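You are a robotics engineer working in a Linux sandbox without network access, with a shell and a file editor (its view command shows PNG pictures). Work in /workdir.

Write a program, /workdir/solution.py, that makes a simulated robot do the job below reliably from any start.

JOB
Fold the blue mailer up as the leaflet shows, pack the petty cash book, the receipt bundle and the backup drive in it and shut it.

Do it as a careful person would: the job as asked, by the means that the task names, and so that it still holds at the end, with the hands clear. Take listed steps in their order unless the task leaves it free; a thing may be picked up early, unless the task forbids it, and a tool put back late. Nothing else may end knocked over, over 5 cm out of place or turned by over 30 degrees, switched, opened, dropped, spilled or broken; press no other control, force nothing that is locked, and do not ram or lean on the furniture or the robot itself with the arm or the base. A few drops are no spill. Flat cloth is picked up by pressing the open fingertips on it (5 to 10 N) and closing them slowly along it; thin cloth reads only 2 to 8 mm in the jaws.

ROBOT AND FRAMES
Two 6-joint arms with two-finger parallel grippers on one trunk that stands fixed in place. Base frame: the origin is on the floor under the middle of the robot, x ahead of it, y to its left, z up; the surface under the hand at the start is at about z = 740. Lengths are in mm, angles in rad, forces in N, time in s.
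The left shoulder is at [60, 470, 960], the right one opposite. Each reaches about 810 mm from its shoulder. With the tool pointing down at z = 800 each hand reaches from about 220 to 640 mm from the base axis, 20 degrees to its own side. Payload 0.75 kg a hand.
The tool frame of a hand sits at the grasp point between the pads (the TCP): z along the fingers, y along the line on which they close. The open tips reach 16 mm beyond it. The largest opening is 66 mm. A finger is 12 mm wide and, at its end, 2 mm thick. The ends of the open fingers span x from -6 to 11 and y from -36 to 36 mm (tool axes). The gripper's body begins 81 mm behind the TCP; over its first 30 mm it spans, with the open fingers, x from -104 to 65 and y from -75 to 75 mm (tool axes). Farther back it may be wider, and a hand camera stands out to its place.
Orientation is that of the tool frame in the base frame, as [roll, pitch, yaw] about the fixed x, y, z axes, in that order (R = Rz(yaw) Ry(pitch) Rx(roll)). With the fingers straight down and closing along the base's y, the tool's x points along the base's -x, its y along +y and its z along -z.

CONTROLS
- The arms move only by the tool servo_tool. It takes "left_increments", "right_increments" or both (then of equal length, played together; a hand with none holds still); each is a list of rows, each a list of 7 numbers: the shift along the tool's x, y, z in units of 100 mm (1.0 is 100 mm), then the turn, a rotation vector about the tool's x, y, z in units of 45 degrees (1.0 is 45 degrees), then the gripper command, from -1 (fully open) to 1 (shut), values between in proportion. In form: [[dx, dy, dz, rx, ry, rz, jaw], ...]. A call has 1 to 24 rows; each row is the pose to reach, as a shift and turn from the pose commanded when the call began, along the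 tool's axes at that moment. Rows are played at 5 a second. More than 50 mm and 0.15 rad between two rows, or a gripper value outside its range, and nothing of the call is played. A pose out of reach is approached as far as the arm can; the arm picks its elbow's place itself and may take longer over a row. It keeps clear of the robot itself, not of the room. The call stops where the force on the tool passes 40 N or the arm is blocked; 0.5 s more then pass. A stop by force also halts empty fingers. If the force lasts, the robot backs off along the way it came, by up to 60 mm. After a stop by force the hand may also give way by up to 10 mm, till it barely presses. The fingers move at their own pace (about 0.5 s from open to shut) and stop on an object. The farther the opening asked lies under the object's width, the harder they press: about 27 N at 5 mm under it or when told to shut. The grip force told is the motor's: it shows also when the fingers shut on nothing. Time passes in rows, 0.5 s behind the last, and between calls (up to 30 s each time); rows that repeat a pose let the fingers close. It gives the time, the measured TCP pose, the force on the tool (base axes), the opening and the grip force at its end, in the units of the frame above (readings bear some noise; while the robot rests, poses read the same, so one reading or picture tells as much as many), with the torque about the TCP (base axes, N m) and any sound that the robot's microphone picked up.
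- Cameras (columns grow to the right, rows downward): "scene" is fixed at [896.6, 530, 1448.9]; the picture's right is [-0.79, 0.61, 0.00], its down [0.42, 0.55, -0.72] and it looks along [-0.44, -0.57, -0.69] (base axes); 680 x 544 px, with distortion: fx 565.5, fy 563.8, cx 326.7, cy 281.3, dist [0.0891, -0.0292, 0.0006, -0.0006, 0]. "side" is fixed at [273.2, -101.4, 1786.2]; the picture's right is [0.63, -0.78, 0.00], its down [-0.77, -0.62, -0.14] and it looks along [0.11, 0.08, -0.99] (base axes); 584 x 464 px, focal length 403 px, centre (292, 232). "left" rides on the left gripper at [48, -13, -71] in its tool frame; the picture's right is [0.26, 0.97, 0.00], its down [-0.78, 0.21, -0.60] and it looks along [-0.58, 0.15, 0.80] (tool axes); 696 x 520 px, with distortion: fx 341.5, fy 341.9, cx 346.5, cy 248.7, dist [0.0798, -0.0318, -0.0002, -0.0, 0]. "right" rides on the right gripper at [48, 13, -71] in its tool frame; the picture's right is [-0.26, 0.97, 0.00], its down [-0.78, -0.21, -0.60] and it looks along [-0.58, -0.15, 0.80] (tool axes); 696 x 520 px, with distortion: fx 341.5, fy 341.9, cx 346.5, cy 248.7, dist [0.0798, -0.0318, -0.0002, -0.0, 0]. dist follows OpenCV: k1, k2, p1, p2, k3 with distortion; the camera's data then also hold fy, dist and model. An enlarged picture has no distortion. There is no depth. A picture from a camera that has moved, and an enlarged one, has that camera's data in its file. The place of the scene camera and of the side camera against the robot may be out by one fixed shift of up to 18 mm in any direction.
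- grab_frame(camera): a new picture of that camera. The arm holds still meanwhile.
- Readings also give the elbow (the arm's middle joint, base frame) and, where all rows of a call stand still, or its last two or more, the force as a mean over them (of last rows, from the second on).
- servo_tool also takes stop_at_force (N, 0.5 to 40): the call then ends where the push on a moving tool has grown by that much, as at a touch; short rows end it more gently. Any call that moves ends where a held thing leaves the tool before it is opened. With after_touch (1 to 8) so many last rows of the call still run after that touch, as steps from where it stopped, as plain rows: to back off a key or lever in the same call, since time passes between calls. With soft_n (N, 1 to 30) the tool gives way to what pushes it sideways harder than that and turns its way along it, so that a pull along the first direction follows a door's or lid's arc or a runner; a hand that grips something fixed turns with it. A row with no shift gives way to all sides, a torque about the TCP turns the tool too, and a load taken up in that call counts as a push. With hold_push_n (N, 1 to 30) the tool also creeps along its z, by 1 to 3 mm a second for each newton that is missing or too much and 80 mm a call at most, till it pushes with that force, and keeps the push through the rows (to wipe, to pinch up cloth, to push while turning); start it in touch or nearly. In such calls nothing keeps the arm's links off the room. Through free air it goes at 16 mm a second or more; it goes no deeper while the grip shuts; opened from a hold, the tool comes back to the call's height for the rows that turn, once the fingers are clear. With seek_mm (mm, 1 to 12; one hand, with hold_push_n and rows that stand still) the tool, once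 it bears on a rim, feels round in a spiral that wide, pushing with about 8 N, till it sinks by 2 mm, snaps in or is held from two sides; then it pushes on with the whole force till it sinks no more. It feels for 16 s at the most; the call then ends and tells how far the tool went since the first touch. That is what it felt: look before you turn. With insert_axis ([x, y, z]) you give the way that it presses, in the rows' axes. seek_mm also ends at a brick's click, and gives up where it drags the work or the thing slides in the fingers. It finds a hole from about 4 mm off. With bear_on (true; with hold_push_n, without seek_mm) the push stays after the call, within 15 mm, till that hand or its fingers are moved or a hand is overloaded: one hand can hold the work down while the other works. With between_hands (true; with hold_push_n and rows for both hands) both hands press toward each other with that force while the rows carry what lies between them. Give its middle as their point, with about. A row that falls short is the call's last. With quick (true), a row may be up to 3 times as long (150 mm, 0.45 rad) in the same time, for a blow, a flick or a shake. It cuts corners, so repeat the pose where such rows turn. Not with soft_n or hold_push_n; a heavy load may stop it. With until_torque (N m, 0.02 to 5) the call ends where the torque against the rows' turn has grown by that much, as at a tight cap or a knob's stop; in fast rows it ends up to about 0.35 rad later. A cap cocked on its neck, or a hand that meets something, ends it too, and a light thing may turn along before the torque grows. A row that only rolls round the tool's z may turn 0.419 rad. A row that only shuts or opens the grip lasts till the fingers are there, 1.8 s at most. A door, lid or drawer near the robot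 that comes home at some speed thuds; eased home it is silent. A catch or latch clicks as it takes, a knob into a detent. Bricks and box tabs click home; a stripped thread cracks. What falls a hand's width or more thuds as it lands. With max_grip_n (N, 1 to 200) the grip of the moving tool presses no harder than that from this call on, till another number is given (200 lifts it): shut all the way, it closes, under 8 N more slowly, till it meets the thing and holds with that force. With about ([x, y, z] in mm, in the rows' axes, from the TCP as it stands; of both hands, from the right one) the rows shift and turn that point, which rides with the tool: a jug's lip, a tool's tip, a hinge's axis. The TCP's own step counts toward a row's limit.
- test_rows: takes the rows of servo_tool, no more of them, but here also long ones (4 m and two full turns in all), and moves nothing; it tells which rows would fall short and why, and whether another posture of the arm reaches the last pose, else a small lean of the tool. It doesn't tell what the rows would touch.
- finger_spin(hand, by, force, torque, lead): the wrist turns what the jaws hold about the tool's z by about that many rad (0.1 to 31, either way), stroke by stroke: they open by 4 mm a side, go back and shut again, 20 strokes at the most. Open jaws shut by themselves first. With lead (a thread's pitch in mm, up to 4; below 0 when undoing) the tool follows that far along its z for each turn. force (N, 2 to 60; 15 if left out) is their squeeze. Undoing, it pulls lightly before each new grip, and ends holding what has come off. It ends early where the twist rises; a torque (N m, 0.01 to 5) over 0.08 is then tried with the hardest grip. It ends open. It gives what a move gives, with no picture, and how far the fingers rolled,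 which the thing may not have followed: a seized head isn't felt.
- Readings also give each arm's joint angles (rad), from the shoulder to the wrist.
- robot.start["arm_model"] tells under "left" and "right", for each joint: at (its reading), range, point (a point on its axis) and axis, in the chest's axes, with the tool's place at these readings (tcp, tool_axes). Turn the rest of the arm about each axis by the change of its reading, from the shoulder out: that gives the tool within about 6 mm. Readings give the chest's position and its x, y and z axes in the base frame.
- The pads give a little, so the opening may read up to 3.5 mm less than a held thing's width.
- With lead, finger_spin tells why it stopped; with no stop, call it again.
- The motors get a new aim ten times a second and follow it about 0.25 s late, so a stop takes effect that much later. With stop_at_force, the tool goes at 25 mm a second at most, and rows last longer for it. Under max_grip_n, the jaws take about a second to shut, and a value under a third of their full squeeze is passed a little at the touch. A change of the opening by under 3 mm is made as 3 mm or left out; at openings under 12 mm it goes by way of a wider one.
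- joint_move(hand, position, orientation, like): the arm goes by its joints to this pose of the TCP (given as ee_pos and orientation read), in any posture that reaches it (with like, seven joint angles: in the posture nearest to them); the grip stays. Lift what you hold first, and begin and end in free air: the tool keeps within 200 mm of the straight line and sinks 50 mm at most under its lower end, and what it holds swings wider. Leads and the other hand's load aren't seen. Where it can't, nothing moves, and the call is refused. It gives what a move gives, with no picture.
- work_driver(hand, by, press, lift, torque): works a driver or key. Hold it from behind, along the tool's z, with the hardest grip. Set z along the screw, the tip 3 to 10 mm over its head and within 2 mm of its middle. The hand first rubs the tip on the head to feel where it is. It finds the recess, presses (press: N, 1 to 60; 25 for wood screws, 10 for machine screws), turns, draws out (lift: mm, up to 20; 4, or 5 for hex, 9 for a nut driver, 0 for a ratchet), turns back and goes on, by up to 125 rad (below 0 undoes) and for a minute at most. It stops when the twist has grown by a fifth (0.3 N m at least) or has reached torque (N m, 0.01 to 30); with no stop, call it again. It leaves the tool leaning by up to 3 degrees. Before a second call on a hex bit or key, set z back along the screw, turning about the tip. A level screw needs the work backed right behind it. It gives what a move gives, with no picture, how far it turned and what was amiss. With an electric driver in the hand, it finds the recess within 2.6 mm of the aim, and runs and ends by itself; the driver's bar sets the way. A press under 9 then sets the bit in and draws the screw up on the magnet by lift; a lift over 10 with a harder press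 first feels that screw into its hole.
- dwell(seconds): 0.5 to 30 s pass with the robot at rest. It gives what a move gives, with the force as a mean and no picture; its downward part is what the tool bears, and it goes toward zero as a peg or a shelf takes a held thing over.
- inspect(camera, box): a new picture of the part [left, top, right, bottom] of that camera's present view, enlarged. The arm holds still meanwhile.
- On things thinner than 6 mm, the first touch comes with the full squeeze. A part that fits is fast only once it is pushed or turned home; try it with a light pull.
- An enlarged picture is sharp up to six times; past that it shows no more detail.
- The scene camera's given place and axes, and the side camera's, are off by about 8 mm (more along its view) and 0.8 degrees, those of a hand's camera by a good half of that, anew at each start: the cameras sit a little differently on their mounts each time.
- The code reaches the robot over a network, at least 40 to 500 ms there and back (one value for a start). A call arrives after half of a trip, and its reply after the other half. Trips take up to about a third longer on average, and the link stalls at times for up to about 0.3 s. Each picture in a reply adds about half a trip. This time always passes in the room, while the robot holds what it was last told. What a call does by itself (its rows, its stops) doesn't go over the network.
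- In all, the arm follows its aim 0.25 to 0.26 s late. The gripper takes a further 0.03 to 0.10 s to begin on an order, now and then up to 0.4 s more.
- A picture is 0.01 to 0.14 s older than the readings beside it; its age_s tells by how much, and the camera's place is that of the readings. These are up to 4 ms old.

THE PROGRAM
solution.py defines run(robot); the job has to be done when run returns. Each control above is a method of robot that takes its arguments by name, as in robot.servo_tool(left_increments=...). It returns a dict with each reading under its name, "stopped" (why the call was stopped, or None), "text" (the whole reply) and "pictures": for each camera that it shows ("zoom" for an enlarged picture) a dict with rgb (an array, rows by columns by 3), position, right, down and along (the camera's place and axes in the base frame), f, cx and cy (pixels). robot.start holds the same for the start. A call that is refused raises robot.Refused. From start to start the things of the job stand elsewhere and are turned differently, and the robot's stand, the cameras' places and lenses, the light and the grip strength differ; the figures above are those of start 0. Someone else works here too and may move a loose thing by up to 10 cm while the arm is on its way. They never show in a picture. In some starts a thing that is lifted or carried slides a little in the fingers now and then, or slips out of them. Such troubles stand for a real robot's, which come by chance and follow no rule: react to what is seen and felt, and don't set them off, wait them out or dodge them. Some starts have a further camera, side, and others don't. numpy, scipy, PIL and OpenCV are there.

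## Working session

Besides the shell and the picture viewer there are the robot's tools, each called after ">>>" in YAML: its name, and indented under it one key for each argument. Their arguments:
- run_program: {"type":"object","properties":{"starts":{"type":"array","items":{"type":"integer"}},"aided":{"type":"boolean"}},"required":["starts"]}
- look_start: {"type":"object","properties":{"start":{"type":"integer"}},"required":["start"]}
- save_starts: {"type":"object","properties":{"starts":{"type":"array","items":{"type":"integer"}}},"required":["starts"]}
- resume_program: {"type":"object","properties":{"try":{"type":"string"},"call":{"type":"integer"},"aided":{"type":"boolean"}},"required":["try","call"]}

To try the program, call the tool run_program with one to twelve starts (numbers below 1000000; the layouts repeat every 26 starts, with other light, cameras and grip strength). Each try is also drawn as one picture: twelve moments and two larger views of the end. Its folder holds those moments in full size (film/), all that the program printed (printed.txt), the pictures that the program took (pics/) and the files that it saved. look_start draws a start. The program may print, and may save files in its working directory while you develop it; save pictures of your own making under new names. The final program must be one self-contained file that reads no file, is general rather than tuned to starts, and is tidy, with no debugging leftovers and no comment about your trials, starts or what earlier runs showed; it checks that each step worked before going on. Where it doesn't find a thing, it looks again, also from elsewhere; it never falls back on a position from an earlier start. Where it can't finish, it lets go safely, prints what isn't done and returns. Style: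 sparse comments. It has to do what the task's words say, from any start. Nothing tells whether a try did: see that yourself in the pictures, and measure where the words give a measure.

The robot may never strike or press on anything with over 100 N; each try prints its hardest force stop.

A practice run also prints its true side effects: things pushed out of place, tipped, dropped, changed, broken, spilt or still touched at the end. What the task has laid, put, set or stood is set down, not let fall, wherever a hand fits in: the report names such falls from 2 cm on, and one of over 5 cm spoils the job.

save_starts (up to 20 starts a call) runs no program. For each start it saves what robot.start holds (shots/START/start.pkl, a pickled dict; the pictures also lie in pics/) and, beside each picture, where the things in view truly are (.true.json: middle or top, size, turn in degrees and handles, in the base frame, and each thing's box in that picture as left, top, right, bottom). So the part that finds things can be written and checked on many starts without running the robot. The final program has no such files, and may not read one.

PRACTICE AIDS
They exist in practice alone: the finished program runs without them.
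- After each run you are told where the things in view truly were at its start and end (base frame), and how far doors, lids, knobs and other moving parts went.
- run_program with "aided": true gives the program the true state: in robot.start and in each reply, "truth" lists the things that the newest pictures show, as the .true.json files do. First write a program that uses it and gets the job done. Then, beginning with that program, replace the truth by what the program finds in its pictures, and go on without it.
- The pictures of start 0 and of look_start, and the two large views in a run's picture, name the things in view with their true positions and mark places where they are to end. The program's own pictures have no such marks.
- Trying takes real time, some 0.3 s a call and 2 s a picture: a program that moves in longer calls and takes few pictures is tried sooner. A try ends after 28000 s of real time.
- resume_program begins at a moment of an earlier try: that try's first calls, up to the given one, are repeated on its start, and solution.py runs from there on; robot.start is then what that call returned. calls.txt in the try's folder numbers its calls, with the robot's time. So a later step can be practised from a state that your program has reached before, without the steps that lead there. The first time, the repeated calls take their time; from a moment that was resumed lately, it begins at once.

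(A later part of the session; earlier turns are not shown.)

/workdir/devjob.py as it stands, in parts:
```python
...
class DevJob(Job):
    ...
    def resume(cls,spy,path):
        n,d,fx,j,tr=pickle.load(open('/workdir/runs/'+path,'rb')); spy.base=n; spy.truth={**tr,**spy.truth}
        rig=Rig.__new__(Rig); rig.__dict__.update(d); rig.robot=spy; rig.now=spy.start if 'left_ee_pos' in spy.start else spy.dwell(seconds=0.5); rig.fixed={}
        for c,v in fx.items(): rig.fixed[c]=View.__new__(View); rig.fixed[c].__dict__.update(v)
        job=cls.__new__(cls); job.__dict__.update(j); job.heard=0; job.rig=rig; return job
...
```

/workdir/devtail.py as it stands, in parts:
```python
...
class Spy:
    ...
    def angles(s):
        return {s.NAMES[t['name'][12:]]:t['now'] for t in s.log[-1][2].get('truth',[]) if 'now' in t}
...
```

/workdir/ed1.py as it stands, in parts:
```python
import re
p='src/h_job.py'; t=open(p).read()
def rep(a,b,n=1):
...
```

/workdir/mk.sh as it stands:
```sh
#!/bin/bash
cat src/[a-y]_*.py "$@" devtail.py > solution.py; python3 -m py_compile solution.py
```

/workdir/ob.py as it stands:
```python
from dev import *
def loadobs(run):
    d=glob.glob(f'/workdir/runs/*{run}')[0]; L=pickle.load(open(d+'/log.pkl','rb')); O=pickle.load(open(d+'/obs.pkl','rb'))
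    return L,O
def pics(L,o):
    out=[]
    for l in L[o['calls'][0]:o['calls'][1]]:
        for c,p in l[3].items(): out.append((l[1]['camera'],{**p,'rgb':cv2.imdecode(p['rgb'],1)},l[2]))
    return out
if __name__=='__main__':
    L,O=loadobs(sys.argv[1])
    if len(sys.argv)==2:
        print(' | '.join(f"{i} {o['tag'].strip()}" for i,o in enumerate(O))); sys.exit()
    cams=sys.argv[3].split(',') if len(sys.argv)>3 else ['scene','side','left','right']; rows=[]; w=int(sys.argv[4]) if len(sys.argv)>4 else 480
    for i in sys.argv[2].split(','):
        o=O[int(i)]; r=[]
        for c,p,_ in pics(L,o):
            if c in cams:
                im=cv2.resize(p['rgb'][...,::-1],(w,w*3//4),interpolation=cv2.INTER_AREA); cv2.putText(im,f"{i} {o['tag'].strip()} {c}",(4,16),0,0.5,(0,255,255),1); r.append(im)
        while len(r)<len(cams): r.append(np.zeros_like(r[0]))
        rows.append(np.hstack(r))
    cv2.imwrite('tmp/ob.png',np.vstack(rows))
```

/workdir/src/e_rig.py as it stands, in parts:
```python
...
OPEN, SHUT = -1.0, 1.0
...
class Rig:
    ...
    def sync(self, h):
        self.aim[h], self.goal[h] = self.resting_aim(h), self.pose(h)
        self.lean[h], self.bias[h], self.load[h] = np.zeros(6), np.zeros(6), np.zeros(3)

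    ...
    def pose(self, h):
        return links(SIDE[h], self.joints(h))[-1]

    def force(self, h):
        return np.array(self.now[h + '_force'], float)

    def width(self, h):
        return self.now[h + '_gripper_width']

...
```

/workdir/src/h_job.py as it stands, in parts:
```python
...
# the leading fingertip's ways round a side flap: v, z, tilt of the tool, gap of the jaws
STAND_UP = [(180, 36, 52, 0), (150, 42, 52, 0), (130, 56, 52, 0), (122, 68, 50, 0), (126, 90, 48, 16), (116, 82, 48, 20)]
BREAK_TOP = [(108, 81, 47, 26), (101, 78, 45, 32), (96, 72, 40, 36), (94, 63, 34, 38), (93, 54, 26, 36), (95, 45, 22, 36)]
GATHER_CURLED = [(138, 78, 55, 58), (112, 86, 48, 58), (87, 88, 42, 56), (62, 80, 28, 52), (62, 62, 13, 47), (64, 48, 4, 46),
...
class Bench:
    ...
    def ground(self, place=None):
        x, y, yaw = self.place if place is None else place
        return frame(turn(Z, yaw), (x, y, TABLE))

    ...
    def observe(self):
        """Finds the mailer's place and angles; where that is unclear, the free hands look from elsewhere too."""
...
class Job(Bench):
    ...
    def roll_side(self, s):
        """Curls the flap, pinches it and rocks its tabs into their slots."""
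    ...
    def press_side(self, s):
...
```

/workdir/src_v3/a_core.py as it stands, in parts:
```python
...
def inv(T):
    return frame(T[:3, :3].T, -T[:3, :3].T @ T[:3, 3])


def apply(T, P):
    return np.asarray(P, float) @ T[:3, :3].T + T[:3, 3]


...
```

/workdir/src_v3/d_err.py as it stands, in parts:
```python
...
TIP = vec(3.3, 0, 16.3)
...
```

```bash
cd /workdir; cat src/a_core.py src/e_rig.py
```

```text
"""Folds a roll-end mailer with two arms, packs three things into it and shuts it."""
import re
from contextlib import suppress
from functools import cached_property

import cv2
import numpy as np
from scipy.optimize import least_squares
from scipy.spatial.transform import Rotation

HANDS = ('left', 'right')
SIDE = {'left': 1, 'right': -1}
HAND = {1: 'left', -1: 'right'}
X, Y, Z = np.eye(3)


class Failed(Exception):
    pass


def vec(*a):
    return np.array(a, float)


def unit(v):
    return np.asarray(v, float) / np.linalg.norm(v)


def cosd(a):
    return np.cos(np.radians(a))


def sind(a):
    return np.sin(np.radians(a))


def wrap(a, period=360.0):
    return (a + period / 2) % period - period / 2


def rot(w):
    return cv2.Rodrigues(np.asarray(w, float))[0]


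def turn(axis, degrees):
    return rot(np.asarray(axis, float) * np.radians(degrees))


def rotvec(R):
    return Rotation.from_matrix(R).as_rotvec()


def frame(R=None, p=(0, 0, 0)):
    T = np.eye(4)
    if R is not None:
        T[:3, :3] = R
    T[:3, 3] = p
    return T


def inv(T):
    return frame(T[:3, :3].T, -T[:3, :3].T @ T[:3, 3])


def apply(T, P):
    return np.asarray(P, float) @ T[:3, :3].T + T[:3, 3]


def shift(T, d):
    return frame(None, d) @ T


def nudge(x):
    """Small rigid motion from a shift in mm and a rotation vector in degrees."""
    return frame(rot(np.radians(x[3:6])), x[:3])


def blend(A, B, t):
    return frame(A[:3, :3] @ rot(t * rotvec(A[:3, :3].T @ B[:3, :3])), A[:3, 3] + t * (B[:3, 3] - A[:3, 3]))


# ---------------------------------------------------------------- arm kinematics

UPPER, FORE, WRIST = np.hypot(59.55, 300), 300.0, 199.8
BEND = np.arctan2(59.55, 300)
FLANGE = np.array([[0, 0, 1.0], [0, 1, 0], [-1, 0, 0]])
Q_LOW = vec(-3.054, -1.815, 0.035, -3.054, -1.832, -3.054)
Q_HIGH = vec(3.054, 1.221, 3.106, 3.054, 2.199, 3.054)


def joint_signs(s):
    return vec(-s, 1, 1, -s, 1, -s)


def links(s, q):
    """Frames of the six joints and of the tool, for joint angles in right-handed signs."""
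    T = frame(rot(Z * q[0]), (60, 470 * s, 960))
    out = [T]
    for axis, angle, shift in ((Y, q[1], (0, 0, 0)), (Y, q[2] - np.pi / 2, (59.55, 0, 300)), (X, q[3], (200, 0, 0)),
                               (Y, q[4], (100, 0, 0)), (X, q[5], (0, 0, 0))):
        T = T @ frame(rot(axis * angle), shift)
        out.append(T)
    return out + [T @ frame(FLANGE, (WRIST, 0, 0))]


def solve_arm(s, T, near=None):
    """Joint angles for a tool pose (nearest to `near`), or None where the arm is too short."""
    w = T[:3, 3] - WRIST * T[:3, 2] - vec(60, 470 * s, 960)
    r, d = np.hypot(w[0], w[1]), np.linalg.norm(w)
    if d > UPPER + FORE - 1 or d < 80:
        return None
    shoulder = np.pi / 2 - np.arctan2(w[2], r) - np.arccos((UPPER ** 2 + d * d - FORE ** 2) / (2 * UPPER * d)) - BEND
    elbow = np.pi - np.arccos((UPPER ** 2 + FORE ** 2 - d * d) / (2 * UPPER * FORE)) + BEND
    waist = np.arctan2(w[1], w[0])
    M = (rot(Z * waist) @ rot(Y * (shoulder + elbow - np.pi / 2))).T @ T[:3, :3] @ FLANGE.T
    options = []
    for k in (1, -1):
        options.append(vec(waist, shoulder, elbow, np.arctan2(k * M[1, 0], -k * M[2, 0]),
                           k * np.arccos(np.clip(M[0, 0], -1, 1)), np.arctan2(k * M[0, 1], k * M[0, 2])))
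    if near is None:
        return options[0]
    for q in options:
        q[3::2] = near[3::2] + wrap(q[3::2] - near[3::2], 2 * np.pi)
    return min(options, key=lambda q: np.abs(q - near).sum())


def in_range(q, margin=0.03):
    return q is not None and bool(np.all(q > Q_LOW + margin) and np.all(q < Q_HIGH - margin))


def attitude(heading, tilt, spin):
    """Tool axes: turned by `spin` about the vertical, then the fingers swung by `tilt` from down toward `heading`."""
    return turn(vec(sind(heading), -cosd(heading), 0), tilt) @ turn(Z, spin) @ np.diag([-1.0, 1, -1])


def jacobian(s, q, point=None):
    """How the tool moves (mm at `point`, rad) with each joint."""
    F = links(s, q)
    point = F[-1][:3, 3] if point is None else point
    axes = [T[:3, k] for T, k in zip(F, (2, 1, 1, 0, 1, 0))]
    return np.array([np.r_[np.cross(a, point - T[:3, 3]), a] for a, T in zip(axes, F)]).T


# ---------------------------------------------------------------- moving

OPEN, SHUT = -1.0, 1.0
STIFFNESS = vec(170, 330, 230, 65, 100, 10) * 1000


def slack(s, q):
    """How far each joint sags under its command, and how far friction holds it back (rad)."""
    reach = np.linalg.norm(apply(links(s, q)[-1], (0, 0, -130))[:2] - (60, 470 * s)) / 100 - 4
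    return (np.radians([0, 1.2 + 0.32 * reach, 0.27, 0, 0.05, 0]),
            np.radians([0.15, 1.05 + 0.12 * reach, 0.4, 0.15, 0.22, 0.16]))


def jaw_for(width):
    return float(np.clip(1 - width / 33, -1, 1))


class Rig:
    """The two arms. Poses are true tool poses; joint offsets and friction are made up for on the way to the motors."""

    def __init__(self, robot):
        self.robot = robot
        self.now = robot.start
        self.error = {h: np.zeros(12) for h in HANDS}
        self.fixed = {c: View(p) for c, p in robot.start['pictures'].items() if c in ('scene', 'side')}
        self.jaw = {h: OPEN for h in HANDS}
        self.adrift = set(HANDS)  # hands whose commanded pose is known only roughly: at the start and after a stop
        self.clicks = 0
        self.aim, self.goal, self.lean, self.bias, self.load = {}, {}, {}, {}, {}
        for h in HANDS:
            self.sync(h)

    def call(self, control, **arguments):
        try:
            self.now = getattr(self.robot, control)(**arguments)
        except self.robot.Refused as refusal:
            self.goal = {h: self.pose(h) for h in HANDS}
            raise Failed(f'the robot refused: {refusal}') from None
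        self.clicks += ''.join(re.findall(r'heard:.*', self.now['text'])).count('click')

    def sync(self, h):
        self.aim[h], self.goal[h] = self.resting_aim(h), self.pose(h)
        self.lean[h], self.bias[h], self.load[h] = np.zeros(6), np.zeros(6), np.zeros(3)

    def resting_aim(self, h):
        """The commanded pose after a stop: the one under which the sagging arm stays where it is."""
        q = self.motors(h)
        return links(SIDE[h], q - slack(SIDE[h], q)[0])[-1]

    def command(self, h, q):
        sag, friction = slack(SIDE[h], q)
        q = q + self.lean[h] * friction - sag + self.bias[h] + self.load[h] @ jacobian(SIDE[h], q)[:3] / STIFFNESS
        return links(SIDE[h], q - np.radians(self.error[h][:6]))[-1]

    def jump(self, h, T):
        """Goes by the joints; afterwards the commanded pose is known exactly."""
        q = self.solve(h, T, None)
        aim = self.command(h, q)
        self.call('joint_move', hand=h, position=aim[:3, 3].tolist(),
                  orientation=Rotation.from_matrix(aim[:3, :3]).as_euler('xyz').tolist(),
                  like=np.insert(q * joint_signs(SIDE[h]), 2, 0).tolist())
        if self.now['stopped']:
            self.halt(self.now['stopped'])
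        self.aim[h], self.goal[h] = aim, T
        self.adrift.discard(h)

    def halt(self, why, hands=HANDS):
        self.adrift.update(hands)
        for h in hands:
            self.sync(h)
        raise Failed(why)

    def reading(self, h):
        return frame(Rotation.from_euler('xyz', self.now[h + '_orientation']).as_matrix(), self.now[h + '_ee_pos'])

    def motors(self, h, T=None):
        q = np.delete(self.now[h + '_joint angles'], 2) * joint_signs(SIDE[h])
        exact = solve_arm(SIDE[h], self.reading(h) if T is None else T, q)
        return exact if exact is not None and np.abs(exact - q).max() < 0.02 else q

    def joints(self, h):
        return self.motors(h) + np.radians(self.error[h][:6])

    def pose(self, h):
        return links(SIDE[h], self.joints(h))[-1]

    def force(self, h):
        return np.array(self.now[h + '_force'], float)

    def width(self, h):
        return self.now[h + '_gripper_width']

    def send(self, paths, **options):
        """Plays motor poses, {hand: [(pose, jaw), ...]}; goes on where card has only slipped from between the pads."""
        slips = 0
        while any(paths.values()):
            rows = {}
            for h, path in paths.items():
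                steps = [(inv(self.aim[h]) @ T, jaw) for T, jaw in path[:24]]
                rows[h + '_increments'] = [[*(D[:3, 3] / 100).tolist(), *(rotvec(D[:3, :3]) / (np.pi / 4)).tolist(), jaw]
                                           for D, jaw in steps]
            self.call('servo_tool', **rows, **options)
            for h, path in paths.items():
                self.aim[h], self.jaw[h] = path[:24][-1]
            stop = self.now['stopped']
            if not stop and 'out of reach' in self.now['text']:
                self.halt('a pose was out of reach', list(paths))
            if not stop:
                paths = {h: path[24:] for h, path in paths.items()}
                continue
            self.adrift, slips = set(HANDS), slips + 1
            slipped = re.search(r'row (\d+).*held thing left', stop)
            if not slipped or slips > 8:
                self.halt(stop)
            rest = {h: path[int(slipped.group(1)):] or path[-1:] for h, path in paths.items()}
            count = max(map(len, rest.values()))
            rest = {h: rest.get(h) or [(self.aim[h], self.jaw[h])] * count for h in HANDS}
            self.aim = {h: self.resting_aim(h) for h in HANDS}
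            paths = self.spread(rest)

    def plan(self, paths, step, by_joints=False):
        """Joint angles and jaw values, row by row, on the way through the given poses."""
        state = {h: (self.goal[h], self.jaw[h], solve_arm(SIDE[h], self.goal[h], self.joints(h))) for h in paths}
        rows = {h: [] for h in paths}
        for i in range(max(map(len, paths.values()))):
            ends, count = {}, 1
            for h, path in paths.items():
                point = path[min(i, len(path) - 1)]
                T, jaw = point if isinstance(point, tuple) else (point, state[h][1])
                ends[h] = (T, jaw, self.solve(h, T, None if by_joints else state[h][2]))
                D = inv(state[h][0]) @ T
                count = max(count, np.linalg.norm(apply(D, TIP) - TIP) / step,
                            np.linalg.norm(rotvec(D[:3, :3])) / min(0.125, step / 120),
                            np.abs(ends[h][2] - state[h][2]).max() / 0.15 * by_joints)
            count = int(np.ceil(count))
            for h, (T, jaw, end) in ends.items():
                A, before, begin = state[h]
                q = begin
                for t in np.arange(1, count + 1) / count:
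                    q = begin + t * (end - begin) if by_joints else self.solve(h, blend(A, T, t), q)
                    rows[h].append((q, float(before + t * (jaw - before))))
                state[h] = (T, jaw, q)
        return rows

    def reaches(self, h, T):
        q = solve_arm(SIDE[h], T)
        return q is not None and in_range(q - np.radians(self.error[h][:6]), 0.04)

    def solve(self, h, T, near):
        q = solve_arm(SIDE[h], T, near)
        if q is None or not in_range(q - np.radians(self.error[h][:6]), 0.015):
            raise Failed(f'the {h} arm cannot reach {np.round(T[:3, 3])}')
        return q

    def drive(self, rows, **options):
        """Plays planned rows, with each motor led by its friction in the way it is to turn."""
        paths = {}
        for h, path in rows.items():
            at, paths[h] = solve_arm(SIDE[h], self.goal[h], self.joints(h)), []
            for q, jaw in path:
                self.lean[h] = np.clip(self.lean[h] + (q - at) / 0.002, -1, 1)
                self.bias[h] = self.bias[h] * np.exp(-np.abs(q - at).max() / 0.3)
                paths[h].append((self.command(h, q), jaw))
                at = q
            self.goal[h] = links(SIDE[h], at)[-1]
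        self.send(self.spread(paths), **options)

    def spread(self, paths):
        """Puts rows in between wherever a step is longer than the robot takes."""
        out, before = {h: [] for h in paths}, dict(self.aim)
        for row in zip(*paths.values()):
            steps = [inv(before[h]) @ T for h, (T, _) in zip(paths, row)]
            n = 1 + int(max(max(np.linalg.norm(D[:3, 3]) / 49, np.linalg.norm(rotvec(D[:3, :3])) / 0.145) for D in steps))
            for h, (T, jaw) in zip(paths, row):
                out[h] += [(blend(before[h], T, (i + 1) / n), jaw) for i in range(n)]
                before[h] = T
        return out

    def move(self, paths, step=30.0, **options):
        """Straight pieces through poses, {hand: [pose or (pose, jaw), ...]}; the hands keep in step."""
        self.drive(self.plan(paths, step), **options)

    def go(self, h, *path, **options):
        self.move({h: list(path)}, **options)

    def swing(self, paths):
        """Like move, but by the joints: for free air."""
        for h in self.adrift & set(paths):
            self.jump(h, self.goal[h])
        self.drive(self.plan(paths, 40.0, by_joints=True))

    def grip(self, h, jaw, force=200):
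        self.send({h: [(self.aim[h], jaw)]}, max_grip_n=force)

    def wait(self, seconds):
        self.call('dwell', seconds=seconds)

    def tip(self, h):
        return apply(self.pose(h), TIP)

    def miss(self, h):
        return self.tip(h) - apply(self.goal[h], TIP)

    def settle(self, *hands, within=1.0, tries=4):
        """Creeps up on the goal joint by joint: a joint that fell short is asked for that much more."""
        for _ in range(tries):
            paths = {}
            for h in hands:
                if np.linalg.norm(self.miss(h)) > within:
                    s, q = SIDE[h], self.joints(h)
                    goal = solve_arm(s, self.goal[h], q)
                    lag = goal - q
                    far = np.abs(lag) * np.linalg.norm(jacobian(s, q)[:3], axis=0) > 0.4 * within
                    self.bias[h] = np.clip(self.bias[h] + far * lag * np.where(lag * self.lean[h] > 0, 1, 0.5), -0.012, 0.012)
                    self.lean[h] = np.where(far, np.sign(lag), self.lean[h])
                    paths[h] = [(self.command(h, goal), self.jaw[h])]
            if not paths:
                break
            self.send(self.spread(paths))

    def press(self, loads, rows=3):
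        """Changes, over some rows, the force that each hand is to bear on its work where it stands."""
        paths = {}
        for h, load in loads.items():
            q, paths[h] = solve_arm(SIDE[h], self.goal[h], self.joints(h)), []
            for self.load[h] in np.linspace(self.load[h], load, rows + 1)[1:]:
                paths[h].append((self.command(h, q), self.jaw[h]))
        self.send(self.spread(paths))

    def relax(self, *hands, lift=0.3):
        """Takes the load off hands that press down, too little for the joints' friction to let them rise."""
        paths = {}
        for h in hands:
            q = self.joints(h)
            rise = np.linalg.lstsq(jacobian(SIDE[h], q), vec(0, 0, 1, 0, 0, 0), rcond=1e-6)[0]
            self.goal[h], self.bias[h], self.load[h] = self.pose(h), np.zeros(6), np.zeros(3)
            self.lean[h] = lift * np.clip(rise / 0.001, -1, 1)
            paths[h] = [(self.command(h, q), self.jaw[h])]
        self.send(self.spread(paths))

    def view(self, camera, picture):
        view = View(picture)
        if camera in HANDS:
            view.motors = self.motors(camera, view.pose @ inv(MOUNT[SIDE[camera]]))
            view.pose = camera_pose(SIDE[camera], view.motors, self.error[camera])
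        else:
            view.pose = self.fixed[camera].pose
        hulls = []
        for h in HANDS:
            hulls += arm_hulls(SIDE[h], self.joints(h), self.width(h))[:2 if h == camera else None]
        hide(view, hulls, 6 if camera in HANDS else 2)
        return view

    def look(self, camera):
        return self.view(camera, self.robot.grab_frame(camera=camera)['pictures'][camera])

    def zoom(self, camera, points):
        """An enlarged picture of the points from a fixed camera."""
        whole = self.fixed[camera]
        px = whole.project(points)
        half = whole.size * min(np.max(np.ptp(px, axis=0) / whole.size), 1) / 2
        middle = np.clip((px.min(0) + px.max(0)) / 2, half, whole.size - half)
        box = np.r_[middle - half, middle + half].round().astype(int).tolist()
        return self.view(camera, self.robot.inspect(camera=camera, box=box)['pictures']['zoom'])
```

```bash
cd /workdir; cat devjob.py devtail.py; cat bt1.py
```

```text
import json, traceback, time
LOCALS=json.load(open('/workdir/locals.json'))
class DevJob(Job):
    gauge=np.zeros(3); helped=0; heard=0
    def fresh(s,since):
        return {k:t for k,t in s.rig.robot.truth.items() if t['n']>=since}
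    def true_state(s,since):
        spy=s.rig.robot; tr=s.fresh(since); ang=dict(s.angles); ang.update({spy.NAMES[k]:t['now'] for k,t in tr.items() if 'now' in t})
        if 'blue mailer' not in spy.truth: return s.place,ang,[]
        b=spy.truth['blue mailer']; p0=vec(*b['centre'][:2],wrap(b['yaw']+90)); A,B=[np.zeros(2)],[p0[:2]]
        F=panel_frames(np.eye(4),ang)
        for k,t in tr.items():
            if k in spy.NAMES and PANELS[spy.NAMES[k]][0]=='floor': A.append(apply(F[spy.NAMES[k]],(*LOCALS[k+':pivot'],0))[:2]); B.append(t['pivot'][:2])
            elif k in spy.NAMES and abs(ang[spy.NAMES[k]])<3 and abs(ang[PANELS[spy.NAMES[k]][0]])<3 and k[-4:] in('wall',' top'): A.append(apply(F[spy.NAMES[k]],(*LOCALS[k+':centre'],0))[:2]); B.append(t['centre'][:2])
        A,B=np.array(A),np.array(B,float)
        x=least_squares(lambda x:np.r_[(A@turn(Z,x[2])[:2,:2].T+x[:2]-B).ravel(),x[2]-p0[2]],p0).x
        return x,ang,[spy.NAMES[k] for k in tr if k in spy.NAMES]
    def say(s,tag,place,ang,hands=(),known=(),extra=''):
        rig=s.rig; spy=rig.robot; b=spy.truth.get('blue mailer',{})
        o=f"{rig.now['time']:.0f} {tag} [{place[0]:.0f} {place[1]:.0f} {place[2]:.1f}]"+(f" TILT{b['tilt']}" if b.get('tilt') else '')+' '
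        last=s.__dict__.setdefault('said',dict.fromkeys(CREASES,0)); new={k:v for k,v in ang.items() if abs(v-last[k])>2.5 and k in known}
        o+=' '.join(f'{k}={v:.0f}' for k,v in new.items()); last.update(new)
        for h in hands: o+=f" |{h[0]} p{apply(inv(s.ground()),rig.tip(h)).round().astype(int)} m{rig.miss(h).round().astype(int)} F{rig.force(h).round().astype(int)} w{rig.width(h):.0f}"
        for l in spy.log[min(s.heard,len(spy.log)):]:
            for t in re.findall('heard:.*',l[2]['text']): o+=' ~'+t[:60]
            if l[2].get('stopped'): o+=' ^'+l[2]['stopped'][11:70]
        s.heard=len(spy.log); s.log(o+extra)
    def log(s,o):
        with open('trace.txt','a') as f: print(o,file=f)
    def snap(s,tag,kind,act):
        rig=s.rig; spy=rig.robot; n=len(spy.log); before=(s.place.copy(),dict(s.angles)); doubts=dict(s.doubts); out=err=None
        try: out=act()
        except Failed as e: err=e
        place,ang,known=s.true_state(n+spy.base)
        spy.obs.append(dict(kind=kind,tag=tag,calls=(n,len(spy.log)),place=place,angles=dict(ang),known=known,gauge=s.gauge,believed=before,doubts=doubts,locked=set(s.locked),
            found=(s.place.copy(),dict(s.angles)),error=dict(rig.error),fixed={c:v.pose for c,v in rig.fixed.items()},goal=dict(rig.goal),truth=s.fresh(n+spy.base),items=dict(s.items)))
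        return place,ang,known,out,err,sum(l[0] in('grab_frame','inspect') for l in spy.log[n:])
    def observe(s):
        place,ang,known,_,err,pics=s.snap('obs','observe',lambda:Job.observe(s)); x=f' #{len(s.rig.robot.obs)-1}'+(f' pics{pics}' if pics>4 else '')
        if known:
            e={k:s.angles[k]-ang[k] for k in known if k not in s.locked}
            for k in 'LR':
                if 'inner'+k in e and 'top'+k in e: e['inner'+k]+=e['top'+k]
                else: e.pop('inner'+k,0)
                e.pop('top'+k,0)
            d=s.place-place-s.gauge
            x+=''.join(f' e.{k}{v:+.0f}' for k,v in e.items() if abs(v)>(2.4 if k in('front','back','lid') else 4))
            if np.any(np.abs(d)>(2.5,2.5,0.8)): x+=f' e.place{d.round(1)}'
            gross=[k for k,v in e.items() if abs(v)>12 and not(k[:4]in('wing','tuck') and ang['lid']>60)]
            if err or gross or np.any(np.abs(d)>(8,8,3)):
                x+=f' VISERR {err or ""}'; s.helped+=1; s.place=place+s.gauge; s.angles.update({k:ang[k] for k in known if k not in s.locked}); s.doubts={}; err=None
        else: place,ang,known=s.place,s.angles,CREASES
        s.say('obs',place,ang,(),known,x)
        if err: raise err
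    def note(s,tag,*hands):
        place,ang,known,*_=s.snap(tag,'note',s.views); s.say('  '+tag,place,ang,hands,known,f' #{len(s.rig.robot.obs)-1}')
    def item_errors(s,names):
        tr=s.rig.robot.truth
        return ' '.join(f"{k[0]}{np.round(s.items[k]).astype(int) if k in s.items else None}"+(f"e{np.round([*(s.items[k][:2]-s.gauge[:2]-tr[k]['centre'][:2]),wrap(s.items[k][2]-tr[k]['yaw']-90,180)]).astype(int)} z{tr[k]['centre'][2]:.0f} t{tr[k]['tilt']}" if k in s.items and k in tr else '') for k in names)
    def locate(s,names):
        *_,missing,err,pics=s.snap('items','items',lambda:Job.locate(s,names))
        s.log(f"{s.rig.now['time']:.0f} items #{len(s.rig.robot.obs)-1} pics{pics} {s.item_errors(names)} {missing or ''}")
        if err: raise err
        tr=s.rig.robot.truth
        for k in names:
            if k in tr and (k in missing or np.abs(s.items[k][:2]-tr[k]['centre'][:2]).max()>25) and tr[k]['centre'][2]<750:
                s.log('VISERR '+k); s.helped+=1; s.items[k]=vec(*tr[k]['centre'][:2],tr[k]['yaw']+90)+s.gauge; missing=[m for m in missing if m!=k]
        return missing
    def take(s,name,side):
        try: return Job.take(s,name,side)
        finally: s.log('    took '+s.item_errors([name]))
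    def clear_table(s):
        rig=s.rig
        if s.noside: rig.fixed.pop('side',None)
        place,*_=s.snap('cal','note',s.views); s.gauge=s.place-place; s.log(f"{rig.now['time']:.0f} cal {s.place} gauge {s.gauge} cams {list(rig.fixed)} of {list(rig.robot.start['pictures'])}"); s.mark('cal')
        Job.clear_table(s)
    def see_to(s,what,done,action,settings):
        def act(x):
            s.log(f'> {what} {x}')
            try: action(x)
            except Failed as e:
                s.log(f"TROUBLE {what} {str(e)[:150]} {' '.join(f'{f.name}:{f.lineno}' for f in traceback.extract_tb(e.__traceback__)[1:4])}"); s.note('trouble',*HANDS); s.troubles=getattr(s,'troubles',0)+1
                if s.troubles>6: raise TimeoutError('too many troubles')
                raise
            if s.rig.now['time']>s.limit: raise TimeoutError('too long')
        Job.see_to(s,what,done,act,settings)
    def mark(s,name):
        spy=s.rig.robot; n=len(spy.log)-1+spy.base
        d={k:v for k,v in s.rig.__dict__.items() if k not in('robot','now','fixed')}
        fx={c:{k:(a if k not in('rgb','blue','hidden','signs') else None) for k,a in v.__dict__.items()} for c,v in s.rig.fixed.items()}
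        pickle.dump((n,d,fx,{k:v for k,v in s.__dict__.items() if k!='rig'},spy.truth),open(f'ck_{name}.pkl','wb')); s.log(f'MARK {name} call {n}')
    @classmethod
    def resume(cls,spy,path):
        n,d,fx,j,tr=pickle.load(open('/workdir/runs/'+path,'rb')); spy.base=n; spy.truth={**tr,**spy.truth}
        rig=Rig.__new__(Rig); rig.__dict__.update(d); rig.robot=spy; rig.now=spy.start if 'left_ee_pos' in spy.start else spy.dwell(seconds=0.5); rig.fixed={}
        for c,v in fx.items(): rig.fixed[c]=View.__new__(View); rig.fixed[c].__dict__.update(v)
        job=cls.__new__(cls); job.__dict__.update(j); job.heard=0; job.rig=rig; return job
    limit=1650; noside=False
    def play(s,first=0,last=9):
        for i,(name,step) in list(enumerate(s.steps()))[first:last+1]:
            s.log(f'== {i} {name}')
            try: step()
            except Exception as e:
                tb=[f'{f.name}:{f.lineno}' for f in traceback.extract_tb(e.__traceback__)][1:]
                o=f"FAIL {name} t={s.rig.now['time']:.0f} {type(e).__name__} {str(e)[:200]} {' '.join(tb[-5:])}"; s.log(o); print(o)
                s.note('failed',*HANDS); s.back_off(); return
            s.mark(str(i))
        o=f"DONE t={s.rig.now['time']:.0f} helped {s.helped}"; s.log(o); print(o)


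import pickle
class Spy:
    def __init__(s,robot):
        s.r=robot; s.start=robot.start; s.Refused=robot.Refused; s.log=[]; s.truth={}; s.tag=''
        s.note('start',{},robot.start)
    def note(s,name,k,r):
        for t in r.get('truth') or []: s.truth[t['name'].replace('blue mailer ','')]={**t,'n':len(s.log)+s.base}
        d={a:b for a,b in r.items() if a!='pictures'}
        P={c:{a:(b if a!='rgb' else cv2.imencode('.jpg',np.ascontiguousarray(b),[cv2.IMWRITE_JPEG_QUALITY,98,cv2.IMWRITE_JPEG_SAMPLING_FACTOR,cv2.IMWRITE_JPEG_SAMPLING_FACTOR_444])[1]) for a,b in p.items()} for c,p in r.get('pictures',{}).items()}
        s.log.append((name,k,d,P,s.tag))
    def __getattr__(s,name):
        def f(**k):
            r=getattr(s.r,name)(**k); s.note(name,k,r); return r
        return f
    def mark(s,name,rig,**extra):
        """checkpoint for resume_program"""
        d={k:v for k,v in rig.__dict__.items() if k not in('robot','now')}
        n=len(s.log)-1+s.base
        pickle.dump((n,d,extra,s.truth),open(f'ck_{name}.pkl','wb')); print('MARK',name,'call',n)
    base=0
    NAMES={'front wall':'front','back wall':'back','lid':'lid','tuck flap':'tuck',**{f'{a} {b}':c+a[0].upper() for a in('left','right') for b,c in(('back ear','earB'),('front ear','earF'),('lid wing','wing'),('outer wall','outer'),('wall top','top'),('inner wall','inner'))}}
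    def angles(s):
        return {s.NAMES[t['name'][12:]]:t['now'] for t in s.log[-1][2].get('truth',[]) if 'now' in t}
    def tell(s,tag,rig=None,*hands):
        b=s.truth.get('blue mailer',{})
        o=f"{tag} box{b.get('centre')} {b.get('yaw',0)+90} t{b.get('tilt')} "+' '.join(f'{k}={v:.0f}' for k,v in sorted(s.angles().items()) if abs(v)>0.9)
        for h in hands: o+=f" |{h[0]} miss{rig.miss(h)} F{rig.force(h).round().astype(int)} w{rig.width(h):.0f}"
        print(o)
    def restore(s,path):
        n,d,extra,tr=pickle.load(open('/workdir/runs/'+path,'rb')); s.base=n; s.truth={**tr,**s.truth}
        rig=Rig.__new__(Rig); rig.__dict__.update(d); rig.robot=s; rig.now=s.start if 'left_ee_pos' in s.start else s.dwell(seconds=0.5)
        if 'lean' not in d: rig.lean={h:np.zeros(6) for h in HANDS}; rig.bias={h:np.zeros(6) for h in HANDS}
        if 'load' not in d: rig.load={h:np.zeros(3) for h in HANDS}
        return rig,extra
    def save(s): pickle.dump(s.log,open('log.pkl','wb')); pickle.dump(s.obs,open('obs.pkl','wb'))
    obs=[]
np.set_printoptions(suppress=True,linewidth=200,precision=1)
def run(robot):
    spy=Spy(robot)
    try: experiment(spy)
    except Exception:
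        import traceback; print(traceback.format_exc()[-900:])
    finally: spy.save()
from cl import *
from ob import loadobs
import sys
N={'outer wall':'o','wall top':'t','inner wall':'i'}
for d in sys.argv[1:]:
    L,O=loadobs(d)
    for i,o in enumerate(O):
        if o['tag']=='top held':
            c=o['calls'][0]; h='left' if 'left_increments' in L[c-2][1] else 'right'; s=SIDE[h]; other='right' if s>0 else 'left'
            G=frame(turn(Z,o['found'][0][2]),(*o['found'][0][:2],TABLE))
            for n in range(max(c-4,1),c):
                r=L[n][2]; q=np.delete(r[h+'_joint angles'],2)*joint_signs(s)+np.radians(o['error'][h][:6]); T=inv(G)@links(s,q)[-1]
                w=r[h+'_gripper_width']; p=[apply(T,TIP+Y*k*w/2) for k in (1,-1)]; p=max(p,key=lambda x:x[2])
                tr={t['name']:t for t in r.get('truth') or []}
                a=[tr.get(f'blue mailer {h} {k}',{}).get('now') for k in N]
                print(d[-2:],h[0],L[n][0][:5],len(L[n][1].get(h+'_increments',[])),(p*(1,s,1)).round(1),a,np.round(r[h+'_force']),np.round(r[other+'_force']),tr.get('blue mailer',{}).get('tilt'))
            print()
```

```bash
cd /workdir; python3 - <<'E'
import re
p='src/h_job.py'; t=open(p).read()
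t=t.replace("(122, 68, 50, 0), (126, 90, 48, 16), (116, 82, 48, 20)]","(122, 68, 50, 0), (126, 88, 48, 16), (117, 83.5, 48, 20)]")
t=t.replace("BREAK_TOP = [(108, 81, 47, 26), (101, 78, 45, 32), (96, 72, 40, 36),","BREAK_TOP = [(108, 82.5, 47, 26), (101, 79, 45, 32), (96, 72, 40, 36),")
open(p,'w').write(t)
E
grep -n "STAND_UP =\|BREAK_TOP =" src/h_job.py
cat > e23.py <<'E'
def experiment(robot):
    job=DevJob.resume(robot,'054_start60/ck_priedL.pkl'); job.limit=3000
    rig=job.rig; rig.sync('left'); rig.adrift.add('left'); rig.jaw['left']=OPEN; job.angles.update(outerL=43,topL=12,innerL=18); job.place=job.place; rig.clicks=0
    DZ=0; s=1; h='left'
    global STAND_UP,BREAK_TOP
    way=np.array(STAND_UP+BREAK_TOP,float); way[5:9,1]+=DZ; STAND_UP=[tuple(w) for w in way[:6]]; BREAK_TOP=[tuple(w) for w in way[6:]]
    def tell(tag,*a):
        rig.now=r=rig.now; T=inv(job.ground())@rig.pose(h); w=rig.width(h); p=max([apply(T,TIP+Y*k*w/2) for k in (1,-1)],key=lambda x:x[2]); tr={t['name']:t for t in r.get('truth') or []}
        print(tag,p[1:],[tr.get(f'blue mailer {h} {k}',{}).get('now') for k in ('outer wall','wall top','inner wall')],rig.force(h).round(),rig.force('right').round(),rig.clicks)
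    job.note=tell
    job.roll_side(1); tell('rolled'); job.observe(); job.press_side(1); job.observe(); tell('end')
E
./mk.sh devjob.py e23.py
```

```text
13:STAND_UP = [(180, 36, 52, 0), (150, 42, 52, 0), (130, 56, 52, 0), (122, 68, 50, 0), (126, 88, 48, 16), (117, 83.5, 48, 20)]
14:BREAK_TOP = [(108, 82.5, 47, 26), (101, 79, 45, 32), (96, 72, 40, 36), (94, 63, 34, 38), (93, 54, 26, 36), (95, 45, 22, 36)]
```

>>> resume_program:
  try: "054_start60"
  call: 597
  aided: true

```text
start 60: the program ran to its end; ended at 1026 s after 35 calls; force stops 0; side effects: records is still touched; picture: runs/060_start60/film.png
truly, at the start (base frame, mm): blue mailer middle [299.0, -71.0, 741.0], turned -59.0 degrees; petty cash book middle [626.0, -284.0, 748.0], turned 74.0 degrees; blue mailer inside top [302.0, -69.0, 743.0], turned -59.0 degrees; receipt bundle middle [483.0, -341.0, 748.0], turned -127.0 degrees; backup drive middle [607.0, 218.0, 748.0], turned 24.0 degrees; blue mailer left back ear middle [316.0, 96.0, 741.0], turned to 0.0 degrees (shut 90.0, open 0.0); blue mailer right inner wall middle [410.0, -258.0, 741.0], turned to 0.0 degrees (shut 90.0, open 0.0); blue mailer left lid wing middle [410.0, 138.0, 741.0], turned to 0.0 degrees (shut 90.0, open 0.0); blue mailer back wall middle [386.0, -19.0, 741.0], turned to -0.0 degrees (shut 90.0, open 0.0); blue mailer right wall top middle [391.0, -226.0, 741.0], turned to 0.0 degrees (shut 90.0, open 0.0); blue mailer left outer wall middle [226.0, 52.0, 741.0], turned to 0.0 degrees (shut 90.0, open 0.0); blue mailer lid middle [471.0, 31.0, 741.0], turned to 0.0 degrees (shut 90.0, open 0.0); blue mailer right outer wall middle [372.0, -194.0, 741.0], turned to 0.0 degrees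 (shut 90.0, open 0.0); blue mailer left wall top middle [207.0, 85.0, 741.0], turned to 0.0 degrees (shut 90.0, open 0.0); blue mailer right front ear middle [282.0, -238.0, 741.0], turned to -0.0 degrees (shut 90.0, open 0.0); blue mailer left inner wall middle [188.0, 117.0, 741.0], turned to 0.0 degrees (shut 90.0, open 0.0)
truly, at the end (base frame, mm): blue mailer middle [397.0, 6.0, 741.0], turned -90.0 degrees; petty cash book middle [447.0, -470.0, 748.0], turned 60.0 degrees; blue mailer inside top [401.0, 6.0, 743.0], turned -90.0 degrees; receipt bundle middle [298.0, -479.0, 748.0], turned -145.0 degrees; backup drive middle [447.0, 422.0, 748.0], turned 36.0 degrees; blue mailer right inner wall middle [397.0, -95.0, 776.0], turned to 88.1 degrees (shut 90.0, open 0.0); blue mailer right front ear middle [360.0, -99.0, 775.0], turned to 89.6 degrees (shut 90.0, open 0.0); blue mailer right outer wall middle [397.0, -103.0, 776.0], turned to 89.6 degrees (shut 90.0, open 0.0); blue mailer right wall top middle [397.0, -99.0, 810.0], turned to 91.3 degrees (shut 90.0, open 0.0); blue mailer right back ear middle [434.0, -99.0, 775.0], turned to 89.6 degrees (shut 90.0, open 0.0); blue mailer front wall middle [330.0, 6.0, 776.0], turned to 89.4 degrees (shut 90.0, open 0.0); blue mailer back wall middle [464.0, 6.0, 776.0], turned to 89.3 degrees (shut 90.0, open 0.0); blue mailer lid middle [464.0, 6.0, 875.0], turned to 0.7 degrees (shut 90.0, open 0.0); blue mailer right lid wing middle [464.0, -117.0, 877.0], turned to 1.3 degrees (shut 90.0, open 0.0); blue mailer left inner wall middle [396.0, 107.0, 778.0], turned to 99.3 degrees (shut 90.0, open 0.0); blue mailer left front ear middle [360.0, 111.0, 775.0], turned to 89.6 degrees (shut 90.0, open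 0.0)
truly, parts that move: blue mailer left back ear turns from 90 (shut) to 0 (open) degrees: 0 at the start, 0 to 90 on the way, 89.6 at the end; blue mailer right inner wall turns from 90 (shut) to 0 (open) degrees: 0 at the start, 0 to 88.1 on the way, 88.1 at the end; blue mailer left lid wing turns from 90 (shut) to 0 (open) degrees: 0 at the start, -16.7 to 0 on the way, -16.7 at the end; blue mailer back wall turns from 90 (shut) to 0 (open) degrees: -0 at the start, -0 to 89.3 on the way, 89.3 at the end; blue mailer right wall top turns from 90 (shut) to 0 (open) degrees: 0 at the start, 0 to 91.3 on the way, 91.3 at the end; blue mailer left outer wall turns from 90 (shut) to 0 (open) degrees: 0 at the start, 0 to 90.4 on the way, 89.7 at the end; blue mailer lid turns from 90 (shut) to 0 (open) degrees: 0 at the start, 0 to 1 on the way, 0.7 at the end; blue mailer right outer wall turns from 90 (shut) to 0 (open) degrees: 0 at the start, 0 to 89.6 on the way, 89.6 at the end
stood up [117.8  83.1] [84.4, 6.1, 34.2] [-4.  5.  4.] [ 1.  0. 22.] 0
top held [92.  49.7] [88.4, 82.3, 71.4] [-3.  2.  4.] [ 1.  1. 23.] 0
roll [121.1  10.1] [88.7, 82.7, 75.6] [ 2. -3.  4.] [ 1.  0. 22.] 0
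pinched [102.4  12.2] [90.0, 68.6, 111.5] [ 6. -7. -4.] [ 1. -1. 25.] 0
rocked [112.9  12.4] [90.4, 77.4, 102.9] [-2.  3.  8.] [ 1.  0. 22.] 0
rocked [117.7  12.8] [90.4, 79.8, 100.5] [-1.  1. 12.] [-0. -0. 23.] 2
rolled [290.7 189.7] [None, None, 100.2] [ 6. -3. -1.] [ 0. -1. 22.] 2
pressed [102.5  70.8] [89.7, 79.5, 99.8] [ 7. -7. 19.] [ 1.  2. 21.] 2
end [287.3 189.7] [None, None, 99.3] [ 7. -4. -0.] [ 0.  2. 21.] 2
```

```bash
cd /workdir; sed -i 's/DZ=0;/DZ=2;/' e23.py; ./mk.sh devjob.py e23.py
```

```text
(no output)
```

>>> resume_program:
  try: "054_start60"
  call: 597
  aided: true

```text
start 60: the program ran to its end; ended at 1026 s after 34 calls; force stops 0; side effects: records is still touched; picture: runs/061_start60/film.png
truly, at the start (base frame, mm): blue mailer middle [299.0, -71.0, 741.0], turned -59.0 degrees; petty cash book middle [626.0, -284.0, 748.0], turned 74.0 degrees; blue mailer inside top [302.0, -69.0, 743.0], turned -59.0 degrees; receipt bundle middle [483.0, -341.0, 748.0], turned -127.0 degrees; backup drive middle [607.0, 218.0, 748.0], turned 24.0 degrees; blue mailer left back ear middle [316.0, 96.0, 741.0], turned to 0.0 degrees (shut 90.0, open 0.0); blue mailer right inner wall middle [410.0, -258.0, 741.0], turned to 0.0 degrees (shut 90.0, open 0.0); blue mailer left lid wing middle [410.0, 138.0, 741.0], turned to 0.0 degrees (shut 90.0, open 0.0); blue mailer back wall middle [386.0, -19.0, 741.0], turned to -0.0 degrees (shut 90.0, open 0.0); blue mailer right wall top middle [391.0, -226.0, 741.0], turned to 0.0 degrees (shut 90.0, open 0.0); blue mailer left outer wall middle [226.0, 52.0, 741.0], turned to 0.0 degrees (shut 90.0, open 0.0); blue mailer lid middle [471.0, 31.0, 741.0], turned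 to 0.0 degrees (shut 90.0, open 0.0); blue mailer right outer wall middle [372.0, -194.0, 741.0], turned to 0.0 degrees (shut 90.0, open 0.0); blue mailer left wall top middle [207.0, 85.0, 741.0], turned to 0.0 degrees (shut 90.0, open 0.0); blue mailer right front ear middle [282.0, -238.0, 741.0], turned to -0.0 degrees (shut 90.0, open 0.0); blue mailer left inner wall middle [188.0, 117.0, 741.0], turned to 0.0 degrees (shut 90.0, open 0.0)
truly, at the end (base frame, mm): blue mailer middle [398.0, 2.0, 741.0], turned -90.0 degrees; petty cash book middle [447.0, -470.0, 748.0], turned 60.0 degrees; blue mailer inside top [402.0, 2.0, 743.0], turned -90.0 degrees; receipt bundle middle [298.0, -479.0, 748.0], turned -145.0 degrees; backup drive middle [447.0, 422.0, 748.0], turned 36.0 degrees; blue mailer right inner wall middle [398.0, -99.0, 776.0], turned to 88.1 degrees (shut 90.0, open 0.0); blue mailer right front ear middle [361.0, -103.0, 775.0], turned to 89.6 degrees (shut 90.0, open 0.0); blue mailer right outer wall middle [398.0, -106.0, 776.0], turned to 89.6 degrees (shut 90.0, open 0.0); blue mailer right wall top middle [398.0, -103.0, 810.0], turned to 91.3 degrees (shut 90.0, open 0.0); blue mailer right back ear middle [436.0, -103.0, 776.0], turned to 89.6 degrees (shut 90.0, open 0.0); blue mailer front wall middle [331.0, 3.0, 776.0], turned to 89.0 degrees (shut 90.0, open 0.0); blue mailer back wall middle [466.0, 2.0, 776.0], turned to 88.2 degrees (shut 90.0, open 0.0); blue mailer lid middle [468.0, 2.0, 875.0], turned to 0.8 degrees (shut 90.0, open 0.0); blue mailer right lid wing middle [467.0, -121.0, 877.0], turned to 1.3 degrees (shut 90.0, open 0.0); blue mailer left front ear middle [362.0, 109.0, 775.0], turned to 87.2 degrees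 (shut 90.0, open 0.0); blue mailer left back ear middle [436.0, 109.0, 776.0], turned to 87.0 degrees (shut 90.0, open 0.0)
truly, parts that move: blue mailer left back ear turns from 90 (shut) to 0 (open) degrees: 0 at the start, 0 to 94.5 on the way, 87 at the end; blue mailer right inner wall turns from 90 (shut) to 0 (open) degrees: 0 at the start, 0 to 88.1 on the way, 88.1 at the end; blue mailer left lid wing turns from 90 (shut) to 0 (open) degrees: 0 at the start, -16.7 to 0 on the way, -16.7 at the end; blue mailer back wall turns from 90 (shut) to 0 (open) degrees: -0 at the start, -0 to 88.2 on the way, 88.2 at the end; blue mailer right wall top turns from 90 (shut) to 0 (open) degrees: 0 at the start, 0 to 91.3 on the way, 91.3 at the end; blue mailer left outer wall turns from 90 (shut) to 0 (open) degrees: 0 at the start, 0 to 90.4 on the way, 54.2 at the end; blue mailer lid turns from 90 (shut) to 0 (open) degrees: 0 at the start, 0 to 1 on the way, 0.8 at the end; blue mailer right outer wall turns from 90 (shut) to 0 (open) degrees: 0 at the start, 0 to 89.6 on the way, 89.6 at the end
stood up [117.7  85.9] [83.4, 5.5, 32.2] [-3.  6.  4.] [ 2.  0. 23.] 0
top held [91.2 51.1] [87.8, 66.5, 84.6] [-2.  2.  4.] [ 0. -0. 22.] 0
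roll [122.4  10.1] [88.5, 64.4, 95.0] [ 2. -2.  4.] [ 1. -1. 23.] 0
pinched [101.7  11.6] [90.3, 61.9, 117.8] [  8. -10.  -1.] [-1. -1. 24.] 0
rocked [113.   11.8] [90.4, 64.1, 115.7] [-5.  4. 10.] [ 1.  1. 22.] 0
rocked [117.7  12.1] [90.4, 65.4, 114.4] [-4.  1. 12.] [ 0.  1. 22.] 0
rolled [291.  190.4] [None, None, None] [ 6. -3. -1.] [ 0. -1. 23.] 0
pressed [101.5  75.7] [49.8, 39.7, 80.0] [ 6. -6. 30.] [ 2.  1. 19.] 0
end [289.7 190.1] [None, None, None] [ 6. -3. -0.] [ 0.  0. 22.] 0
```

```bash
cd /workdir; sed -i 's/DZ=2;/DZ=-3;/' e23.py; ./mk.sh devjob.py e23.py
```

```text
(no output)
```

>>> resume_program:
  try: "054_start60"
  call: 597
  aided: true

```text
start 60: the program ran to its end; ended at 1028 s after 37 calls; force stops 0; side effects: records is still touched; picture: runs/062_start60/film.png
truly, at the start (base frame, mm): blue mailer middle [299.0, -71.0, 741.0], turned -59.0 degrees; petty cash book middle [626.0, -284.0, 748.0], turned 74.0 degrees; blue mailer inside top [302.0, -69.0, 743.0], turned -59.0 degrees; receipt bundle middle [483.0, -341.0, 748.0], turned -127.0 degrees; backup drive middle [607.0, 218.0, 748.0], turned 24.0 degrees; blue mailer left back ear middle [316.0, 96.0, 741.0], turned to 0.0 degrees (shut 90.0, open 0.0); blue mailer right inner wall middle [410.0, -258.0, 741.0], turned to 0.0 degrees (shut 90.0, open 0.0); blue mailer left lid wing middle [410.0, 138.0, 741.0], turned to 0.0 degrees (shut 90.0, open 0.0); blue mailer back wall middle [386.0, -19.0, 741.0], turned to -0.0 degrees (shut 90.0, open 0.0); blue mailer right wall top middle [391.0, -226.0, 741.0], turned to 0.0 degrees (shut 90.0, open 0.0); blue mailer left outer wall middle [226.0, 52.0, 741.0], turned to 0.0 degrees (shut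 90.0, open 0.0); blue mailer lid middle [471.0, 31.0, 741.0], turned to 0.0 degrees (shut 90.0, open 0.0); blue mailer right outer wall middle [372.0, -194.0, 741.0], turned to 0.0 degrees (shut 90.0, open 0.0); blue mailer left wall top middle [207.0, 85.0, 741.0], turned to 0.0 degrees (shut 90.0, open 0.0); blue mailer right front ear middle [282.0, -238.0, 741.0], turned to -0.0 degrees (shut 90.0, open 0.0); blue mailer left inner wall middle [188.0, 117.0, 741.0], turned to 0.0 degrees (shut 90.0, open 0.0)
truly, at the end (base frame, mm): blue mailer middle [397.0, 6.0, 741.0], turned -90.0 degrees; petty cash book middle [447.0, -470.0, 748.0], turned 60.0 degrees; blue mailer inside top [401.0, 6.0, 743.0], turned -90.0 degrees; receipt bundle middle [298.0, -479.0, 748.0], turned -145.0 degrees; backup drive middle [447.0, 422.0, 748.0], turned 36.0 degrees; blue mailer right inner wall middle [397.0, -95.0, 776.0], turned to 88.1 degrees (shut 90.0, open 0.0); blue mailer right front ear middle [360.0, -99.0, 775.0], turned to 89.6 degrees (shut 90.0, open 0.0); blue mailer right outer wall middle [397.0, -103.0, 776.0], turned to 89.6 degrees (shut 90.0, open 0.0); blue mailer right wall top middle [397.0, -99.0, 810.0], turned to 91.3 degrees (shut 90.0, open 0.0); blue mailer right back ear middle [434.0, -99.0, 775.0], turned to 89.6 degrees (shut 90.0, open 0.0); blue mailer front wall middle [330.0, 6.0, 776.0], turned to 89.4 degrees (shut 90.0, open 0.0); blue mailer back wall middle [464.0, 6.0, 776.0], turned to 89.3 degrees (shut 90.0, open 0.0); blue mailer lid middle [464.0, 6.0, 875.0], turned to 0.8 degrees (shut 90.0, open 0.0); blue mailer right lid wing middle [464.0, -117.0, 877.0], turned to 1.3 degrees (shut 90.0, open 0.0); blue mailer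 left inner wall middle [396.0, 107.0, 777.0], turned to 90.9 degrees (shut 90.0, open 0.0); blue mailer left front ear middle [359.0, 111.0, 775.0], turned to 89.6 degrees (shut 90.0, open 0.0)
truly, parts that move: blue mailer left back ear turns from 90 (shut) to 0 (open) degrees: 0 at the start, 0 to 90 on the way, 89.6 at the end; blue mailer right inner wall turns from 90 (shut) to 0 (open) degrees: 0 at the start, 0 to 88.1 on the way, 88.1 at the end; blue mailer left lid wing turns from 90 (shut) to 0 (open) degrees: 0 at the start, -16.7 to 0 on the way, -16.7 at the end; blue mailer back wall turns from 90 (shut) to 0 (open) degrees: -0 at the start, -0 to 89.3 on the way, 89.3 at the end; blue mailer right wall top turns from 90 (shut) to 0 (open) degrees: 0 at the start, 0 to 91.3 on the way, 91.3 at the end; blue mailer left outer wall turns from 90 (shut) to 0 (open) degrees: 0 at the start, 0 to 90.4 on the way, 89.6 at the end; blue mailer lid turns from 90 (shut) to 0 (open) degrees: 0 at the start, 0 to 1 on the way, 0.8 at the end; blue mailer right outer wall turns from 90 (shut) to 0 (open) degrees: 0 at the start, 0 to 89.6 on the way, 89.6 at the end
stood up [117.3  80.3] [86.4, 6.0, 32.9] [ 6. -2. -4.] [ 1. -1. 23.] 0
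top held [91.7 49.7] [88.5, 83.8, 69.7] [-3.  2.  4.] [ 0.  0. 23.] 0
roll [121.8   9.8] [88.8, 87.2, 71.6] [ 1. -2.  3.] [ 0.  0. 22.] 0
pinched [102.3  11.3] [90.0, 68.8, 111.2] [ 8. -9. -1.] [-1. -2. 24.] 0
rocked [112.9  11.3] [90.4, 78.3, 102.0] [-2.  3.  8.] [ 1. -0. 23.] 0
rocked [118.5  11.8] [90.4, 80.4, 100.0] [-5.  2. 12.] [ 1.  2. 22.] 2
rolled [291.1 190.6] [None, None, 99.3] [ 6. -3. -1.] [ 1. -1. 23.] 2
pressed [102.6  69.9] [89.6, 88.4, 92.0] [  9. -11.  18.] [ 0.  1. 22.] 2
end [286.9 190.2] [None, None, 90.9] [ 6. -2. -1.] [-0.  1. 22.] 2
```

```bash
cd /workdir; sed -i 's/DZ=-3;/DZ=-6;/' e23.py; ./mk.sh devjob.py e23.py
```

```text
(no output)
```

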